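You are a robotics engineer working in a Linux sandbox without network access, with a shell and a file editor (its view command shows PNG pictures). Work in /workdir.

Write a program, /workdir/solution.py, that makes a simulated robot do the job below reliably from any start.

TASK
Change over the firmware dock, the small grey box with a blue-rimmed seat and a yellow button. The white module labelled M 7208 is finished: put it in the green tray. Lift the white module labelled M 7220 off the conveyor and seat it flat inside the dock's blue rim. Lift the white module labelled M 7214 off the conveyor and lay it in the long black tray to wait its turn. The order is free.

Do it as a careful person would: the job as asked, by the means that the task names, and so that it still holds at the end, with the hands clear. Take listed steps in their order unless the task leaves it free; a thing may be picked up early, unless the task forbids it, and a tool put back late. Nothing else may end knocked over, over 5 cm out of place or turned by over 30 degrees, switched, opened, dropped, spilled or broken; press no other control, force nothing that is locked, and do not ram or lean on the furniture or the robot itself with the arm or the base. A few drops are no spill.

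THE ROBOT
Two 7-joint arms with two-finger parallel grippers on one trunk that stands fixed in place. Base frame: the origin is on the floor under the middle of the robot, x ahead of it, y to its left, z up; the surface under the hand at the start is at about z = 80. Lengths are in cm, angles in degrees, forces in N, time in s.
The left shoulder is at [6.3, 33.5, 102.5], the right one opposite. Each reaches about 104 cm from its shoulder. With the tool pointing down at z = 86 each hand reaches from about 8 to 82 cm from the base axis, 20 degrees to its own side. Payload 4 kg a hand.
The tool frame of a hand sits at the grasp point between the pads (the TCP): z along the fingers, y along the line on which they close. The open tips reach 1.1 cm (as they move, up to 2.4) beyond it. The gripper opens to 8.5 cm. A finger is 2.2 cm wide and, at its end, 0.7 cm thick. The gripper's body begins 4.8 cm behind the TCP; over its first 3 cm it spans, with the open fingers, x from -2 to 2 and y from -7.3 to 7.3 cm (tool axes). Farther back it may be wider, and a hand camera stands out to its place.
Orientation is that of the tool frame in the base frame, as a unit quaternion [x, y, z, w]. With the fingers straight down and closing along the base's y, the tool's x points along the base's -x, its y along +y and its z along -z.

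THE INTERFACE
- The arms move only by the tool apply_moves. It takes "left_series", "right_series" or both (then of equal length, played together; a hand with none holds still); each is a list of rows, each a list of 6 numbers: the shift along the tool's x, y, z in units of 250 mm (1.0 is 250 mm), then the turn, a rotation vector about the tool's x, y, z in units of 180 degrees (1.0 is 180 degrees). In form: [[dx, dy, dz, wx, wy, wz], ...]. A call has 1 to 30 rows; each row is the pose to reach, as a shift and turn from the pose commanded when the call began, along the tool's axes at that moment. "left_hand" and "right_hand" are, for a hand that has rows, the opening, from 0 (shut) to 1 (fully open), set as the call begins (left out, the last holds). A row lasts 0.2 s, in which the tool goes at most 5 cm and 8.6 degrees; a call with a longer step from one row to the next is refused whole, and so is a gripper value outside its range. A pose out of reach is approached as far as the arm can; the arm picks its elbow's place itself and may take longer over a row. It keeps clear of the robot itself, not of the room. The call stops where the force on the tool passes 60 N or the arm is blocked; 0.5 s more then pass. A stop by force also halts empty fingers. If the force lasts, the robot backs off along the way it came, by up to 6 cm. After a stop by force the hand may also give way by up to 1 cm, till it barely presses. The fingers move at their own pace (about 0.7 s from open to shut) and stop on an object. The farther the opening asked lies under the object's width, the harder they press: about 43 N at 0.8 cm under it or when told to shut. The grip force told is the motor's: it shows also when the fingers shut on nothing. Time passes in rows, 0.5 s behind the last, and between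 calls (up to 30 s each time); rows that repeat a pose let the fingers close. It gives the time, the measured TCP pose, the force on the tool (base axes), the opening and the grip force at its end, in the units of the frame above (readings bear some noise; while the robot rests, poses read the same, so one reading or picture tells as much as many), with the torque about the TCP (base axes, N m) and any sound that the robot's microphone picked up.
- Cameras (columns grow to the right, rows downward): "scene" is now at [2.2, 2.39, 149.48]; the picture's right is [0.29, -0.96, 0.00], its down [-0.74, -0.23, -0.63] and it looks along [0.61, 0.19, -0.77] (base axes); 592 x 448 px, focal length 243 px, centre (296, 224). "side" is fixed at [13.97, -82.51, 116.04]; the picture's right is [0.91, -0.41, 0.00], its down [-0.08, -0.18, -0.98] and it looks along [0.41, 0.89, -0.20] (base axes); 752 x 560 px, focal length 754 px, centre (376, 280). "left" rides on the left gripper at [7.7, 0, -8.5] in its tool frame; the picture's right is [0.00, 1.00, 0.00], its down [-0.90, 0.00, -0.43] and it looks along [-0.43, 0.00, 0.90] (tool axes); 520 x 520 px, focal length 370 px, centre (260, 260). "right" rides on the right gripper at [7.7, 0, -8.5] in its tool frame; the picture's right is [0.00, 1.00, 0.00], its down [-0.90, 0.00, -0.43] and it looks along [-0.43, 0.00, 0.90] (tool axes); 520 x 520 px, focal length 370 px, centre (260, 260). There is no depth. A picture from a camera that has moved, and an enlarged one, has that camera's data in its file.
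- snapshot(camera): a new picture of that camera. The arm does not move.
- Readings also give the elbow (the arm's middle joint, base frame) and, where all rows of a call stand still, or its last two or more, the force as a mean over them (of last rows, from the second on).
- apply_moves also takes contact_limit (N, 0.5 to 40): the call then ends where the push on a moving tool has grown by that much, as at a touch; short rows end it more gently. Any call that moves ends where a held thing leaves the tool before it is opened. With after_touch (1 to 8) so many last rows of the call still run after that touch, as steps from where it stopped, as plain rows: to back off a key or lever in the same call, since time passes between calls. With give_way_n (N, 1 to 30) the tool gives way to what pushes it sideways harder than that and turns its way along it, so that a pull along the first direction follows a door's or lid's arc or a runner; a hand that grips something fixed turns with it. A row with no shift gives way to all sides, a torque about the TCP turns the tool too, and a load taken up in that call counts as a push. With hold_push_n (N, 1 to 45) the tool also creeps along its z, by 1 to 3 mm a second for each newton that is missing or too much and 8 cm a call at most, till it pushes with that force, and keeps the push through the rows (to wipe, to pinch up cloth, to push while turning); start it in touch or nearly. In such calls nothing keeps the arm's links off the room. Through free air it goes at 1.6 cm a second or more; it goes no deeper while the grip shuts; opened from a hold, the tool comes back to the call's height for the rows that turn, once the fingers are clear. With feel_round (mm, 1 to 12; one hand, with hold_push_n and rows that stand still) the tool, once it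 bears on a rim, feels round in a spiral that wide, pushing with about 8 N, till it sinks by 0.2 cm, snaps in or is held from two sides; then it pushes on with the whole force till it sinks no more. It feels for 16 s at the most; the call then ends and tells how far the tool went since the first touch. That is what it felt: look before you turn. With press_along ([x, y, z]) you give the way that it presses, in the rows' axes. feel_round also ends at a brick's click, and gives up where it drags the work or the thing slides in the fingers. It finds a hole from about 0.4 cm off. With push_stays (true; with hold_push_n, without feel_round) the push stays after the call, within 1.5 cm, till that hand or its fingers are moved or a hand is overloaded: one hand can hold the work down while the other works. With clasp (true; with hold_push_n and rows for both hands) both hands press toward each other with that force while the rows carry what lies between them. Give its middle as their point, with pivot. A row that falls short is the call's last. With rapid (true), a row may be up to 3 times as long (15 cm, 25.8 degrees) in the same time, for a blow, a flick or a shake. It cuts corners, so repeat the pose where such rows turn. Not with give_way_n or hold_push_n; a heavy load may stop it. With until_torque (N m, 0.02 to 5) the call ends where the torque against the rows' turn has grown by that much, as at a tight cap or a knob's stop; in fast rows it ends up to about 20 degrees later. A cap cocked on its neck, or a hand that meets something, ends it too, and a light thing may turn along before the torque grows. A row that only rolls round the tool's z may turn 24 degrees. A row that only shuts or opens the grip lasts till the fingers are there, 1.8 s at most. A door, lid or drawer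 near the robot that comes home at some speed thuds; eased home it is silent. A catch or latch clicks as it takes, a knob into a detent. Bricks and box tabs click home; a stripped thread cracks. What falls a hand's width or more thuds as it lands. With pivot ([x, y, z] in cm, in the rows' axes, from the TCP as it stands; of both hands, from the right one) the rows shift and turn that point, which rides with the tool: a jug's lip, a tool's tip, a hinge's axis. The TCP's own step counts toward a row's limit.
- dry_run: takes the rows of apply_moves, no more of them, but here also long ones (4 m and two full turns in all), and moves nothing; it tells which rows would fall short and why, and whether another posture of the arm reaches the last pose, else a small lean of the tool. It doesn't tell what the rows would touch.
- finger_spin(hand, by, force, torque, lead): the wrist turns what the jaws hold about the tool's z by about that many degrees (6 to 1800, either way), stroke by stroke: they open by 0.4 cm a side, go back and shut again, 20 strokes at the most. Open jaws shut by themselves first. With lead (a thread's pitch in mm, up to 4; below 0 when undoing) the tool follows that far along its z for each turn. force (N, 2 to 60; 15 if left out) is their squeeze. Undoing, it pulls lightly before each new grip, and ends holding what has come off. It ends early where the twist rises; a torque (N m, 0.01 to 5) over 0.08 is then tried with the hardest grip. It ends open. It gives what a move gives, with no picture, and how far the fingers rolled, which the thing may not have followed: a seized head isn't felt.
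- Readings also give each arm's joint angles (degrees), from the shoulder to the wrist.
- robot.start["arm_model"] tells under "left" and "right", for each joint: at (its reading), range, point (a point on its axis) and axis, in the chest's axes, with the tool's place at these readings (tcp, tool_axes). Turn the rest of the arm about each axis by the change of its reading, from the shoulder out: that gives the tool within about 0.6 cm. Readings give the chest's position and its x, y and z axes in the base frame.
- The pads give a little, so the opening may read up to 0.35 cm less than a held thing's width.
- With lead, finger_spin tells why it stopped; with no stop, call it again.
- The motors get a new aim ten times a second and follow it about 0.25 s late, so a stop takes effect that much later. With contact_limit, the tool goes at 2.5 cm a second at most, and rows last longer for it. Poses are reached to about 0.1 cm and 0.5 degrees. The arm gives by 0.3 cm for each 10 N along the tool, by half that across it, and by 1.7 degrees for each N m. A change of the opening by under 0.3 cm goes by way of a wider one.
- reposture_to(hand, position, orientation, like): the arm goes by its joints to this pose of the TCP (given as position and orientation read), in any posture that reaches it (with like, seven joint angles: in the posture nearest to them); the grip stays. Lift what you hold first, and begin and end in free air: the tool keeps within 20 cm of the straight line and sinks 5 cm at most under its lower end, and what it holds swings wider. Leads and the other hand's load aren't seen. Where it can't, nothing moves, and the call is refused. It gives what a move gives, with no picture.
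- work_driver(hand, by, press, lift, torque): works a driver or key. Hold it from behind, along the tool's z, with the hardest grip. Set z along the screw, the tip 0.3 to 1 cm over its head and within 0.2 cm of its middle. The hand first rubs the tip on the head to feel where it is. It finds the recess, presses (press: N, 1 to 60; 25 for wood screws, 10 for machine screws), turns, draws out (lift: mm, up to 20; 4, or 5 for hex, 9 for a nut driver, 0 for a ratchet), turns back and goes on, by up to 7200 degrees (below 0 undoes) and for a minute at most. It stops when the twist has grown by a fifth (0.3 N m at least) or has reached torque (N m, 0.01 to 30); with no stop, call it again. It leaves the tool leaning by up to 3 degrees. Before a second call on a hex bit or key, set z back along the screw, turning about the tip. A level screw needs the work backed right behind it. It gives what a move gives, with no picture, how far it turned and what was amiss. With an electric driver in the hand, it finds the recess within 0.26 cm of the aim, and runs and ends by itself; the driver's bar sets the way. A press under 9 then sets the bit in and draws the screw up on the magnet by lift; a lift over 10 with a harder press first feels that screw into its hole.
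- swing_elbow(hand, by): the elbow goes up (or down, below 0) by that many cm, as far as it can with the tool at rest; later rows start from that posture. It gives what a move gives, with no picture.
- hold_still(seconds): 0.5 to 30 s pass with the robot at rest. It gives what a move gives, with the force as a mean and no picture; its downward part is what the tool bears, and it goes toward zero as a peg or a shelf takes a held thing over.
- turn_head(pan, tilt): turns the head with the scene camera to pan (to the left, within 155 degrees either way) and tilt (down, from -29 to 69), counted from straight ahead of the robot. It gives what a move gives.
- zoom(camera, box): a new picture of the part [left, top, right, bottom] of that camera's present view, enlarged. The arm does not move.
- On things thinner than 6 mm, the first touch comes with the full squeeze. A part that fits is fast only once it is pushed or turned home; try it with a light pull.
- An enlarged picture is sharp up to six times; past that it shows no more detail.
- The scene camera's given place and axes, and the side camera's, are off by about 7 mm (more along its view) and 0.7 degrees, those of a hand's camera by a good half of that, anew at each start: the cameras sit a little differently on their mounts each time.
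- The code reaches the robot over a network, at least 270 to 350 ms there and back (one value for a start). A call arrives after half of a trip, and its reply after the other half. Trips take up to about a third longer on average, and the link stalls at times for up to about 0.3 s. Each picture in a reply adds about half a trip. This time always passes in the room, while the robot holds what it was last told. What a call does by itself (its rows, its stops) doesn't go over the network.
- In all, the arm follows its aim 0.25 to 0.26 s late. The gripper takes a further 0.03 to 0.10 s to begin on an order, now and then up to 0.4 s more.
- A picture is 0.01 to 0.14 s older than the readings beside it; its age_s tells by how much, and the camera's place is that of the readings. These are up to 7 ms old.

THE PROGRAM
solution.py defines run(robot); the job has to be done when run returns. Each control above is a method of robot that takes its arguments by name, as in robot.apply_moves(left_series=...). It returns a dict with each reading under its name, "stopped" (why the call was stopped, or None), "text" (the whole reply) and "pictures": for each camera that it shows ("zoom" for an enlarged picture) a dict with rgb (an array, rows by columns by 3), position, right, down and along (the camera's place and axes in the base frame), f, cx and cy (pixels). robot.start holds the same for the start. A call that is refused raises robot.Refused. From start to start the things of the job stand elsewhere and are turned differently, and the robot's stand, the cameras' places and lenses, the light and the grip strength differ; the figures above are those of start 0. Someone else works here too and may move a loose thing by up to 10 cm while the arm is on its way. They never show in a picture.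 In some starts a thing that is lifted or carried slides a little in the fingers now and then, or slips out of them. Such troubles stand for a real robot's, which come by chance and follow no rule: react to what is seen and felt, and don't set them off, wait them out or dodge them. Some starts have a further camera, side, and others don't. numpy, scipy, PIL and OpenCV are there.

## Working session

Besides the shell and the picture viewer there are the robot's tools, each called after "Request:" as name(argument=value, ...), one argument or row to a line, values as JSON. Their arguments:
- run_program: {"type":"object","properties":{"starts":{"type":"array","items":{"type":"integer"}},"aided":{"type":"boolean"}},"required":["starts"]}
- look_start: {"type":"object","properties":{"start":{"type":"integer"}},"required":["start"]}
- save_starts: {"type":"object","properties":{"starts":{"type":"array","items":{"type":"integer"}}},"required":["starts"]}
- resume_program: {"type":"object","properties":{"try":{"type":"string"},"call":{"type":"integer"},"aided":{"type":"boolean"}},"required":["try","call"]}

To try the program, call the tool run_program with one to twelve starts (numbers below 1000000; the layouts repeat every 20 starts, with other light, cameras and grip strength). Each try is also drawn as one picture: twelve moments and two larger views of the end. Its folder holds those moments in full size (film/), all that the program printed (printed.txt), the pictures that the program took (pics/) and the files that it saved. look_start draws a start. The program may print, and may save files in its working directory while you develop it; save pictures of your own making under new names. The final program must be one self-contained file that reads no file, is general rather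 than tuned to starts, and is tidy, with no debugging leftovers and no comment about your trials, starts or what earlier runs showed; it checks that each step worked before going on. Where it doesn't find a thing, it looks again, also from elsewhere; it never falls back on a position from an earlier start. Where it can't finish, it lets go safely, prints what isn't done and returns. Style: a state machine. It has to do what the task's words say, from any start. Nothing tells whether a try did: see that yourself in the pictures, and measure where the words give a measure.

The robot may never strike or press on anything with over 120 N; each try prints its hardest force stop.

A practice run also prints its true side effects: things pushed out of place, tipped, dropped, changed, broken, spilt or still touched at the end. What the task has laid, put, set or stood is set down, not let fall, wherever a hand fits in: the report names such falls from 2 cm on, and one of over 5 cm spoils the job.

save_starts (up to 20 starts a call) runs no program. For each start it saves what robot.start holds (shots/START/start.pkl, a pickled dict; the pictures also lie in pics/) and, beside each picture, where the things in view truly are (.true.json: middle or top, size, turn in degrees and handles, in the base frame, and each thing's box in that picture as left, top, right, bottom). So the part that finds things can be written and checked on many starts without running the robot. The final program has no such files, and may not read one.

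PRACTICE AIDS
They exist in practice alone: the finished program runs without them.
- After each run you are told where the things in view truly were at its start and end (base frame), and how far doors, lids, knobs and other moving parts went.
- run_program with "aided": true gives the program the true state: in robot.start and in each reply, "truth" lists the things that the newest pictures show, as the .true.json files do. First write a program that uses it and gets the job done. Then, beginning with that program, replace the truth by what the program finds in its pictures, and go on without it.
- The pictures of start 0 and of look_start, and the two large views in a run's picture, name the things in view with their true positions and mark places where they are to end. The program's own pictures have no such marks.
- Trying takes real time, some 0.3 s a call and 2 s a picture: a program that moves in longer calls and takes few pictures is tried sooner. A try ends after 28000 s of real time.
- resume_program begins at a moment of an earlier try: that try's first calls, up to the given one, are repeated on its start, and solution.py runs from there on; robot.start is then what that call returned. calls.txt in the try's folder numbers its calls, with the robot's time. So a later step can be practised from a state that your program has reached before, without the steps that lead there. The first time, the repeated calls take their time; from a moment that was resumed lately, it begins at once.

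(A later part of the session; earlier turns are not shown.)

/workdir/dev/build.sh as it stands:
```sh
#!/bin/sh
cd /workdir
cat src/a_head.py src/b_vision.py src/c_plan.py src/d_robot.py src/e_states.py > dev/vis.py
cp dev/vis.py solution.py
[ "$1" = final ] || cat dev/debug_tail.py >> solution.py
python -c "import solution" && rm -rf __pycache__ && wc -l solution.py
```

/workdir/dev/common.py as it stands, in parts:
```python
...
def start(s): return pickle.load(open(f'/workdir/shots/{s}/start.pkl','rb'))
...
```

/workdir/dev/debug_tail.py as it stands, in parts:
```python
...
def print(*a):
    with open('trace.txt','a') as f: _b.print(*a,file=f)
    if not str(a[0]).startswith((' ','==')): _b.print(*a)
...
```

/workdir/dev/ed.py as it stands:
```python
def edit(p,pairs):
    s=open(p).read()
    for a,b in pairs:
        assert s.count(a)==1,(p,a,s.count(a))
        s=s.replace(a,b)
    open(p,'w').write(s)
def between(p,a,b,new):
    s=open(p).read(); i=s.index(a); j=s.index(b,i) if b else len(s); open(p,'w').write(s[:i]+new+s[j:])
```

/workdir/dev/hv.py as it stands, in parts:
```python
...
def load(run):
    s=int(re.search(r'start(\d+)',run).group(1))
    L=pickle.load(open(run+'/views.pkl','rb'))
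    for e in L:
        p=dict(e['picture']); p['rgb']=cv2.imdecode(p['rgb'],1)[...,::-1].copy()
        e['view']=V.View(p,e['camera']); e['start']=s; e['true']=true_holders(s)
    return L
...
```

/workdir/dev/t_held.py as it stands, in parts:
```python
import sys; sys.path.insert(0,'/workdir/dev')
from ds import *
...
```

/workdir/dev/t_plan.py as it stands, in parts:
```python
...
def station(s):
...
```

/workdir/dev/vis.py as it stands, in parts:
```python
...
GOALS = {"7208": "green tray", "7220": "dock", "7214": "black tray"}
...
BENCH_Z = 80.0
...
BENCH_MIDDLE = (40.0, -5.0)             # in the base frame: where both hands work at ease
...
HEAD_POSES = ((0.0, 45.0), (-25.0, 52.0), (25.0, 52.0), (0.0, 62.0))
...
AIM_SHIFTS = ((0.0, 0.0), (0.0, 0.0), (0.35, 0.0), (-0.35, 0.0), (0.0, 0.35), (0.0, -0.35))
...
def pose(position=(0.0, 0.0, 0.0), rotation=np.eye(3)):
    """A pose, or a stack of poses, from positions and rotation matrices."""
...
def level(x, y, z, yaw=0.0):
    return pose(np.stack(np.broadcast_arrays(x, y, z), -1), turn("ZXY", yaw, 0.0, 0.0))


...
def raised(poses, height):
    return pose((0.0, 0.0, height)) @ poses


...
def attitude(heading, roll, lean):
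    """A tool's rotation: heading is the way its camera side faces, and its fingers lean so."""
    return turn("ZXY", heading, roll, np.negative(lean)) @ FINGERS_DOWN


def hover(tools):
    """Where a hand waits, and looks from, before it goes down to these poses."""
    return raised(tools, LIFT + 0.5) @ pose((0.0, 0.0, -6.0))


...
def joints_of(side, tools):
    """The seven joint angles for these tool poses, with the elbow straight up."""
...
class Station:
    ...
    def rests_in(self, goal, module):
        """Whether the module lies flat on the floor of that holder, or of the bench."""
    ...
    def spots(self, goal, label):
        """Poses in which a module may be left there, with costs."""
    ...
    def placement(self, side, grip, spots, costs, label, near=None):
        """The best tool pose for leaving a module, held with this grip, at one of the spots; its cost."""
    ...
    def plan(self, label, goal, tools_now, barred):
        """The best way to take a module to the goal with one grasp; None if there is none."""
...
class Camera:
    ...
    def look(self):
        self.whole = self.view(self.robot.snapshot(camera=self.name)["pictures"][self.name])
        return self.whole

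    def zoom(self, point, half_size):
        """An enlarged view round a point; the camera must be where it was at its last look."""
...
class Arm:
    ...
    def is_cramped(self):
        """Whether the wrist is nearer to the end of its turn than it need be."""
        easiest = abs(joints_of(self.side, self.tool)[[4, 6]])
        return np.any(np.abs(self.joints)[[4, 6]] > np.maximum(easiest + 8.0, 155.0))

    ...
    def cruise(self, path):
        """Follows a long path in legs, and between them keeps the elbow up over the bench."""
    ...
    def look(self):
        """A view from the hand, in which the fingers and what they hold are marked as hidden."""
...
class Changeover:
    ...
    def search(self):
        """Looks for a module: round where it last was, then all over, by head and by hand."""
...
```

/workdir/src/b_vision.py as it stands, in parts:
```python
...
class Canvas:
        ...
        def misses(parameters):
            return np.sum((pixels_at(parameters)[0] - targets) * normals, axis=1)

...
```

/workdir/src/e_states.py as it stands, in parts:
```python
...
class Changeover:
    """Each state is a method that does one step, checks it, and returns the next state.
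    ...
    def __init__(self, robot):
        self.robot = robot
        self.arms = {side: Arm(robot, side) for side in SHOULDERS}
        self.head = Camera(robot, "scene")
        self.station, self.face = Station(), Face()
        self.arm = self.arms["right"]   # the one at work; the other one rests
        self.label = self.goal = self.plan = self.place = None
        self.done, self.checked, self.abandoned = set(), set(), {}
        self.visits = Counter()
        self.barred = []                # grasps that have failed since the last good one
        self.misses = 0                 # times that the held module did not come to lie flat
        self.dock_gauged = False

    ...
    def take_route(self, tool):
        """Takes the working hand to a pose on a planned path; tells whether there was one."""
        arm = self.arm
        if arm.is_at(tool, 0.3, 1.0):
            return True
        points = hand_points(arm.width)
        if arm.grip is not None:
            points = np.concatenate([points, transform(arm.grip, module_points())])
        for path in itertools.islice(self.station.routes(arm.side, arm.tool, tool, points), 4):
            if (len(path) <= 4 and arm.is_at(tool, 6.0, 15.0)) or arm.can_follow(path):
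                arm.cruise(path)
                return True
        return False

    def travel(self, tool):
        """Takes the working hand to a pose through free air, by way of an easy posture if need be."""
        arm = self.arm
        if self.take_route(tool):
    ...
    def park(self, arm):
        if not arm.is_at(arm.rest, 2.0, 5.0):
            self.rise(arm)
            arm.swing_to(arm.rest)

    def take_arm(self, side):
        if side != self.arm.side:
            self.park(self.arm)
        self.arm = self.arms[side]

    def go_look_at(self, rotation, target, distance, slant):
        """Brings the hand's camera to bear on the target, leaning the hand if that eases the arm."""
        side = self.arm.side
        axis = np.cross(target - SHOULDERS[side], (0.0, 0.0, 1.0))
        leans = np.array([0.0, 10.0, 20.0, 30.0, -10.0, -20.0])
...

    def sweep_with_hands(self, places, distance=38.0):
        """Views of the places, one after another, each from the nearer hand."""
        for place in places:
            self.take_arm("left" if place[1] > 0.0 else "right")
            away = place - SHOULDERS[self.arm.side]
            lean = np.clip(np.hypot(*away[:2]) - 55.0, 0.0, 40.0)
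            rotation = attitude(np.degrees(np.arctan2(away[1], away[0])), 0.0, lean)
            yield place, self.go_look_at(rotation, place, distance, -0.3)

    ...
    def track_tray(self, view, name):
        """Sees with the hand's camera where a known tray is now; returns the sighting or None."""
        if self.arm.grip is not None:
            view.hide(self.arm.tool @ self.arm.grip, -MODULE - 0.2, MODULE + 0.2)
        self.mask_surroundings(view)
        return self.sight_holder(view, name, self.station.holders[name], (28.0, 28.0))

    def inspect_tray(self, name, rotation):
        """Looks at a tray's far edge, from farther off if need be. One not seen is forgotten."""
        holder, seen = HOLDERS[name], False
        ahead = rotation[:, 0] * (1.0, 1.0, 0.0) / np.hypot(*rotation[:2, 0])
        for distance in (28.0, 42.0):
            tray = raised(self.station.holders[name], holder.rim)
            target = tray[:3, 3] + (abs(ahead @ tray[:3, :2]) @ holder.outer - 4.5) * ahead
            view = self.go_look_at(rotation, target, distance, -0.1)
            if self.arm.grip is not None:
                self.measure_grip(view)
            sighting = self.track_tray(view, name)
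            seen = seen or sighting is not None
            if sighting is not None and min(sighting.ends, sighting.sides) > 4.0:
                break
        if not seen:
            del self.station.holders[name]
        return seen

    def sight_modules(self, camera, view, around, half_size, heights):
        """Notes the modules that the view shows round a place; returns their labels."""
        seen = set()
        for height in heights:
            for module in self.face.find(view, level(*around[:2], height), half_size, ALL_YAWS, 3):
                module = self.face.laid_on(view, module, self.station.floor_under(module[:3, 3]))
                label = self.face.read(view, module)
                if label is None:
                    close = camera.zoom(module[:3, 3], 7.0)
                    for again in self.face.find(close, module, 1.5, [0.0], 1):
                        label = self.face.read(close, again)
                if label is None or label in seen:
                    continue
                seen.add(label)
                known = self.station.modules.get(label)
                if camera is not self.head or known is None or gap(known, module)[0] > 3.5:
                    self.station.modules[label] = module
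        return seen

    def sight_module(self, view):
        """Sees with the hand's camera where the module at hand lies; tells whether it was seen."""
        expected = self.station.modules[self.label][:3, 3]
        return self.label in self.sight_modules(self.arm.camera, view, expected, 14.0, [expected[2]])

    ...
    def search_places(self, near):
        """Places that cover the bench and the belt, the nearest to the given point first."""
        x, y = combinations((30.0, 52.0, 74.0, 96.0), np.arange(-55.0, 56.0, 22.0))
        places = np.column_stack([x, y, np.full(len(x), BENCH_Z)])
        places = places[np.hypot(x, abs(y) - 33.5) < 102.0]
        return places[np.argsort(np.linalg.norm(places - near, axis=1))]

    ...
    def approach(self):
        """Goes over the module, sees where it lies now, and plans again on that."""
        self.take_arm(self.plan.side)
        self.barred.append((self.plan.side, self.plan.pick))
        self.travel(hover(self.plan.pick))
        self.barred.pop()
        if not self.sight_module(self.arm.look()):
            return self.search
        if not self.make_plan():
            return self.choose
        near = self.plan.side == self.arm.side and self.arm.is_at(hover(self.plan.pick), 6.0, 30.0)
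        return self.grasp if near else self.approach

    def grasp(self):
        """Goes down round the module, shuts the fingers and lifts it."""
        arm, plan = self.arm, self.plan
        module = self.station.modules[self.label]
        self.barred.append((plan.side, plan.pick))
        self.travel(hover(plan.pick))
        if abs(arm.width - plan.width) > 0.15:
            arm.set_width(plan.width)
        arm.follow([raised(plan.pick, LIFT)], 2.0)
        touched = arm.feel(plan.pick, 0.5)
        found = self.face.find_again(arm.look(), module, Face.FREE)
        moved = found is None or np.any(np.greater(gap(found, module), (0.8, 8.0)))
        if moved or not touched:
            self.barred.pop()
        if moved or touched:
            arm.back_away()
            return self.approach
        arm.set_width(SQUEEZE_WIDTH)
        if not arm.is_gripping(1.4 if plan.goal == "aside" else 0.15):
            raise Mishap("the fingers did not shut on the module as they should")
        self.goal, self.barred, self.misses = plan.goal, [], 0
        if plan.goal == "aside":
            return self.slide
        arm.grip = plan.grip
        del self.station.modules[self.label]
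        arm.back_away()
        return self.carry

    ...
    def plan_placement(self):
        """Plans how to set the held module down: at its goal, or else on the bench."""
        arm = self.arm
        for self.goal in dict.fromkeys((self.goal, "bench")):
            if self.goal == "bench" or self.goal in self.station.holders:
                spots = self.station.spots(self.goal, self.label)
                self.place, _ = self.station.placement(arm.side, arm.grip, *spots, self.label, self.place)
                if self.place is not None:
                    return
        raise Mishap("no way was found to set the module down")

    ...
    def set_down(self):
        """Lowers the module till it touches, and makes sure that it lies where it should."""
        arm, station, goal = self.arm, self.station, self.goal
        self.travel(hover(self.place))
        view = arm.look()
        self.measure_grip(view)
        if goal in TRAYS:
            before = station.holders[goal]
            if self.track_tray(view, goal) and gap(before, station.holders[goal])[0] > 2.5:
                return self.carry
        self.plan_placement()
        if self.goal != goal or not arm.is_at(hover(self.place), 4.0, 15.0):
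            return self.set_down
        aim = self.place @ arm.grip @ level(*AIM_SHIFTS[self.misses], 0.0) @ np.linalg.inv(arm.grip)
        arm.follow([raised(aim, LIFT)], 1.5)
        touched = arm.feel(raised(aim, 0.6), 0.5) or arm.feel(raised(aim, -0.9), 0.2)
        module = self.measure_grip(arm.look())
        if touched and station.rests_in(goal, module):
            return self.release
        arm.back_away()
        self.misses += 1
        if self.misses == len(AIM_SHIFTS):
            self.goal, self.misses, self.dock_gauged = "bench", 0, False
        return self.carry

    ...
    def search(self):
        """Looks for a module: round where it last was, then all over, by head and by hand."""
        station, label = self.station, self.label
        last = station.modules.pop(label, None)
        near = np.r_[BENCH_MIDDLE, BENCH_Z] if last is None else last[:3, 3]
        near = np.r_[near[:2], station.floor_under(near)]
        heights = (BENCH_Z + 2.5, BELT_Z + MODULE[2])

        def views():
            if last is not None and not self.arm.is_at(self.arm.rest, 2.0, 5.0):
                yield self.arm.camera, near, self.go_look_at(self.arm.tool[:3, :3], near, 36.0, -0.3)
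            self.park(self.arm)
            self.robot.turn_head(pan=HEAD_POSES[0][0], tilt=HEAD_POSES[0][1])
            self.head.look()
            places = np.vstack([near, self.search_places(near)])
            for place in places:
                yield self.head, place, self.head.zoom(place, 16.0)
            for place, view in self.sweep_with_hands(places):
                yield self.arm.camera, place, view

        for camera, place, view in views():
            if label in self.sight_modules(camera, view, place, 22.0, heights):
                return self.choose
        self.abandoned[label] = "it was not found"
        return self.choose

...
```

```bash
cd /workdir; cat > dev/t_cramp.py <<'E'
import re,glob,sys,numpy as np
sys.path.insert(0,'dev'); import vis as V
for run in sorted(glob.glob('runs/00[67]_*')):
    out=[]; flips=0;n=0
    for l in open(run+'/trace.txt'):
        m=re.search(r'\[(\d+)\] (\w+) t=\S+ (left|right) n=\d+ \[(.*?)\] \[(.*?)\] .* j=\[(.*?)\] e=(\d+)',l)
        if not m: continue
        p,a,j=(np.array(m[k].split(),float) for k in(4,5,6))
        T=V.pose(p,V.attitude(*a)); e=abs(V.joints_of(m[3],T)[[4,6]]); n+=1; flips+=j[5]<0
        if np.any(abs(j)[[4,6]]>np.maximum(e+8,155)): out.append((m[1],j[4:].astype(int).tolist(),e.round().tolist()))
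    print(run,n,flips,len(out),out[:3])
E
python dev/t_cramp.py; python - <<'E'
import pickle
s=pickle.load(open('/workdir/shots/0/start.pkl','rb'))
print([ (j['range']) for j in s['arm_model']['right']['joints']] if 'joints' in s['arm_model']['right'] else s['arm_model']['right'])
E
```

```text
runs/006_start41 86 0 0 []
runs/006_start42 75 0 0 []
runs/006_start43 72 0 0 []
runs/006_start44 55 0 0 []
runs/006_start45 72 0 0 []
runs/006_start46 22 0 0 []
runs/006_start47 87 0 0 []
runs/006_start48 61 0 0 []
runs/006_start50 93 0 0 []
runs/006_start51 35 0 0 []
runs/006_start52 74 0 0 []
runs/006_start60 56 0 0 []
runs/007_start61 164 0 0 []
runs/007_start66 64 0 0 []
runs/007_start67 139 0 0 []
runs/007_start68 94 0 0 []
runs/007_start69 192 32 17 [('77', [-99, -47, 175], [46.0, 61.0]), ('78', [-99, -47, 175], [46.0, 61.0]), ('80', [-87, -55, 175], [47.0, 62.0])]
runs/007_start71 48 0 0 []
runs/007_start73 136 0 0 []
runs/007_start75 72 0 0 []
runs/007_start76 81 0 0 []
runs/007_start77 56 0 0 []
runs/007_start78 58 0 0 []
runs/007_start79 69 0 0 []
{'at': [35.74, 8.4, -0.49, 73.27, 0.07, 98.33, 143.77], 'range': [[-175.0, 175.0], [-126.0, 126.0], [-175.0, 175.0], [2.0, 145.0], [-175.0, 175.0], [-117.0, 117.0], [-175.0, 175.0]], 'point': [[6.0, -33.0, -12.84], [6.31, -33.44, 0.0], [9.18, -32.16, 20.81], [11.3, -29.85, 41.63], [27.56, -17.15, 44.65], [36.01, -10.95, 46.18], [36.0, -10.93, 29.43]], 'axis': [[0.0, 0.0, 1.0], [-0.584, 0.8117, 0.0], [-0.1185, -0.0853, -0.9893], [-0.5909, 0.8067, 0.0013], [-0.7983, -0.5846, -0.1449], [-0.5908, 0.8068, 0.0], [0.0, 0.0, 1.0]], 'slides': [False, False, False, False, False, False, False], 'tcp': [36.0, -10.93, 15.23], 'tool_axes': [[-1.0, 0.0003, 0.0], [0.0003, 1.0, 0.0], [0.0, 0.0, -1.0]]}
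```

```bash
cd /workdir; cat > /tmp/e1.py <<'E'
import sys; sys.path.insert(0,'/workdir/dev')
from ed import *
p='/workdir/src/e_states.py'
edit(p,[
('''        self.misses = 0                 # times that the held module did not come to lie flat
''','''        self.misses = []                # places where the held module did not come to lie flat
'''),
('''        """Takes the working hand to a pose on a planned path; tells whether there was one."""
        arm = self.arm
''','''        """Takes the working hand to a pose on a planned path; tells whether it is there, at ease."""
        arm, start = self.arm, self.arm.tool
'''),
('''                arm.cruise(path)
                return True
        return False
''','''                arm.cruise(path)
                if not arm.is_cramped():
                    return True
                arm.cruise(np.concatenate([path[::-1], [start]]))
                break
        return False
'''),
('''    def sweep_with_hands(self''','''    def glance_at(self, point):
        """A view from the head, turned toward the point, with both hands out of its way."""
        self.park(self.arm)
        x, y, z = point - self.robot.start["pictures"]["scene"]["position"]
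        pan, tilt = np.degrees([np.arctan2(y, x), np.arctan2(-z, np.hypot(x, y))])
        self.robot.turn_head(pan=float(pan), tilt=float(min(tilt, 65.0)))
        return self.head.look()

    def sweep_with_hands(self'''),
('''        """Sees with the hand's camera where a known tray is now; returns the sighting or None."""
''','''        """Sees where a known tray is now; returns the sighting or None."""
'''),
('''        """Looks at a tray's far edge, from farther off if need be. One not seen is forgotten."""
''','''        """Looks at a tray from more places till its pose is certain. One not seen is forgotten."""
'''),
('''        for distance in (28.0, 42.0):
            tray = raised(self.station.holders[name], holder.rim)
            target = tray[:3, 3] + (abs(ahead @ tray[:3, :2]) @ holder.outer - 4.5) * ahead
''','''        for end, distance in ((1.0, 28.0), (-1.0, 28.0), (0.0, 42.0)):
            tray = raised(self.station.holders[name], holder.rim)
            target = tray[:3, 3] + end * (abs(ahead @ tray[:3, :2]) @ holder.outer - 4.5) * ahead
'''),
('''                break
        if not seen:
            del self.station.holders[name]
        return seen
''','''                break
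        if seen or self.track_tray(self.glance_at(target), name):
            return True
        del self.station.holders[name]
        return False
'''),
('''                if label is None or label in seen:
''','''                if label is None or label in seen or label in self.done - {self.label}:
'''),
('''        self.travel(hover(self.plan.pick))
        self.barred.pop()
        if not self.sight_module(self.arm.look()):
            return self.search
''','''        self.travel(hover(self.plan.pick))
        if not self.sight_module(self.arm.look()):
            return self.search
        self.barred.pop()
        if self.station.rests_in(GOALS[self.label], self.station.modules[self.label]):
            return self.verify
'''),
('''self.goal, self.barred, self.misses = plan.goal, [], 0''','''self.goal, self.barred, self.misses = plan.goal, [], []'''),
('''                spots = self.station.spots(self.goal, self.label)
                self.place, _ = self.station.placement(arm.side, arm.grip, *spots, self.label, self.place)
''','''                spots, costs = self.station.spots(self.goal, self.label)
                for miss in self.misses:
                    costs = costs + 4.0 * np.exp(-np.linalg.norm(spots[:, :3, 3] - miss, axis=1) / 6.0)
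                self.place, _ = self.station.placement(arm.side, arm.grip, spots, costs, self.label, self.place)
'''),
('''        aim = self.place @ arm.grip @ level(*AIM_SHIFTS[self.misses], 0.0) @ np.linalg.inv(arm.grip)
''','''        shift = AIM_SHIFTS[len(self.misses) % len(AIM_SHIFTS)]
        aim = self.place @ arm.grip @ level(*shift, 0.0) @ np.linalg.inv(arm.grip)
'''),
('''        self.misses += 1
        if self.misses == len(AIM_SHIFTS):
            self.goal, self.misses, self.dock_gauged = "bench", 0, False
''','''        self.misses.append(module[:3, 3])
        if len(self.misses) == len(AIM_SHIFTS):
            self.goal, self.dock_gauged = "bench", False
'''),
('''        """Looks for a module: round where it last was, then all over, by head and by hand."""
''','''        """Looks for a module: round where it last was, then all over, by head and by hand.

        Every third search does without the head, in case that is what misleads it."""
'''),
('''            self.park(self.arm)
            self.robot.turn_head(pan=HEAD_POSES[0][0], tilt=HEAD_POSES[0][1])
            self.head.look()
            places = np.vstack([near, self.search_places(near)])
            for place in places:
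                yield self.head, place, self.head.zoom(place, 16.0)
''','''            places = np.vstack([near, self.search_places(near)])
            if self.visits["search", label] % 3:
                self.glance_at(np.r_[BENCH_MIDDLE, BENCH_Z] + (25.0, 5.0, 0.0))
                for place in places:
                    yield self.head, place, self.head.zoom(place, 16.0)
'''),
])
E
python /tmp/e1.py; grep -n "final_check(self)" -A 20 src/e_states.py
```

```text
479:    def final_check(self):
480-        """With both hands clear, sees that every module that was set down is still in place."""
481-        station = self.station
482-        for self.label in sorted(self.done - self.checked):
483-            self.park(self.arm)
484-            if self.head.whole is None or not self.checked:
485-                self.head.look()
486-            self.checked.add(self.label)
487-            before = station.modules[self.label]
488-            place = before[:3, 3]
489-            seen = self.sight_modules(self.head, self.head.zoom(place, 12.0), place, 12.0, [place[2]])
490-            if self.label not in seen or station.modules[self.label] is not before:
491-                self.done.remove(self.label)
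492-                next(self.sweep_with_hands([station.modules[self.label][:3, 3]]))
493-                return self.verify
494-        return self.finish
495-
496-    def finish(self):
497-        for label, goal in GOALS.items():
498-            if label not in self.done:
499-                reason = self.abandoned.get(label, "the work could not go on")
```

```bash
cd /workdir; cat > /tmp/e2.py <<'E'
import sys; sys.path.insert(0,'/workdir/dev')
from ed import *
p='/workdir/src/e_states.py'
edit(p,[
('''self.glance_at(np.r_[BENCH_MIDDLE, BENCH_Z] + (25.0, 5.0, 0.0))''','''self.glance_at(places.mean(axis=0))'''),
('''            self.park(self.arm)
            if self.head.whole is None or not self.checked:
                self.head.look()
            self.checked.add(self.label)
            before = station.modules[self.label]
            place = before[:3, 3]
''','''            self.checked.add(self.label)
            before = station.modules[self.label]
            place = before[:3, 3]
            self.glance_at(place)
'''),
])
E
python /tmp/e2.py; dev/build.sh; python -c "
import sys; sys.path.insert(0,'dev'); import vis as V, numpy as np
print(V.Changeover.search_places(None,np.array([40,0,80.])).mean(0), len(V.Changeover.search_places(None,np.array([40,0,80.]))))"
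```

```text
1689 solution.py
[63.  0. 80.] 24
```

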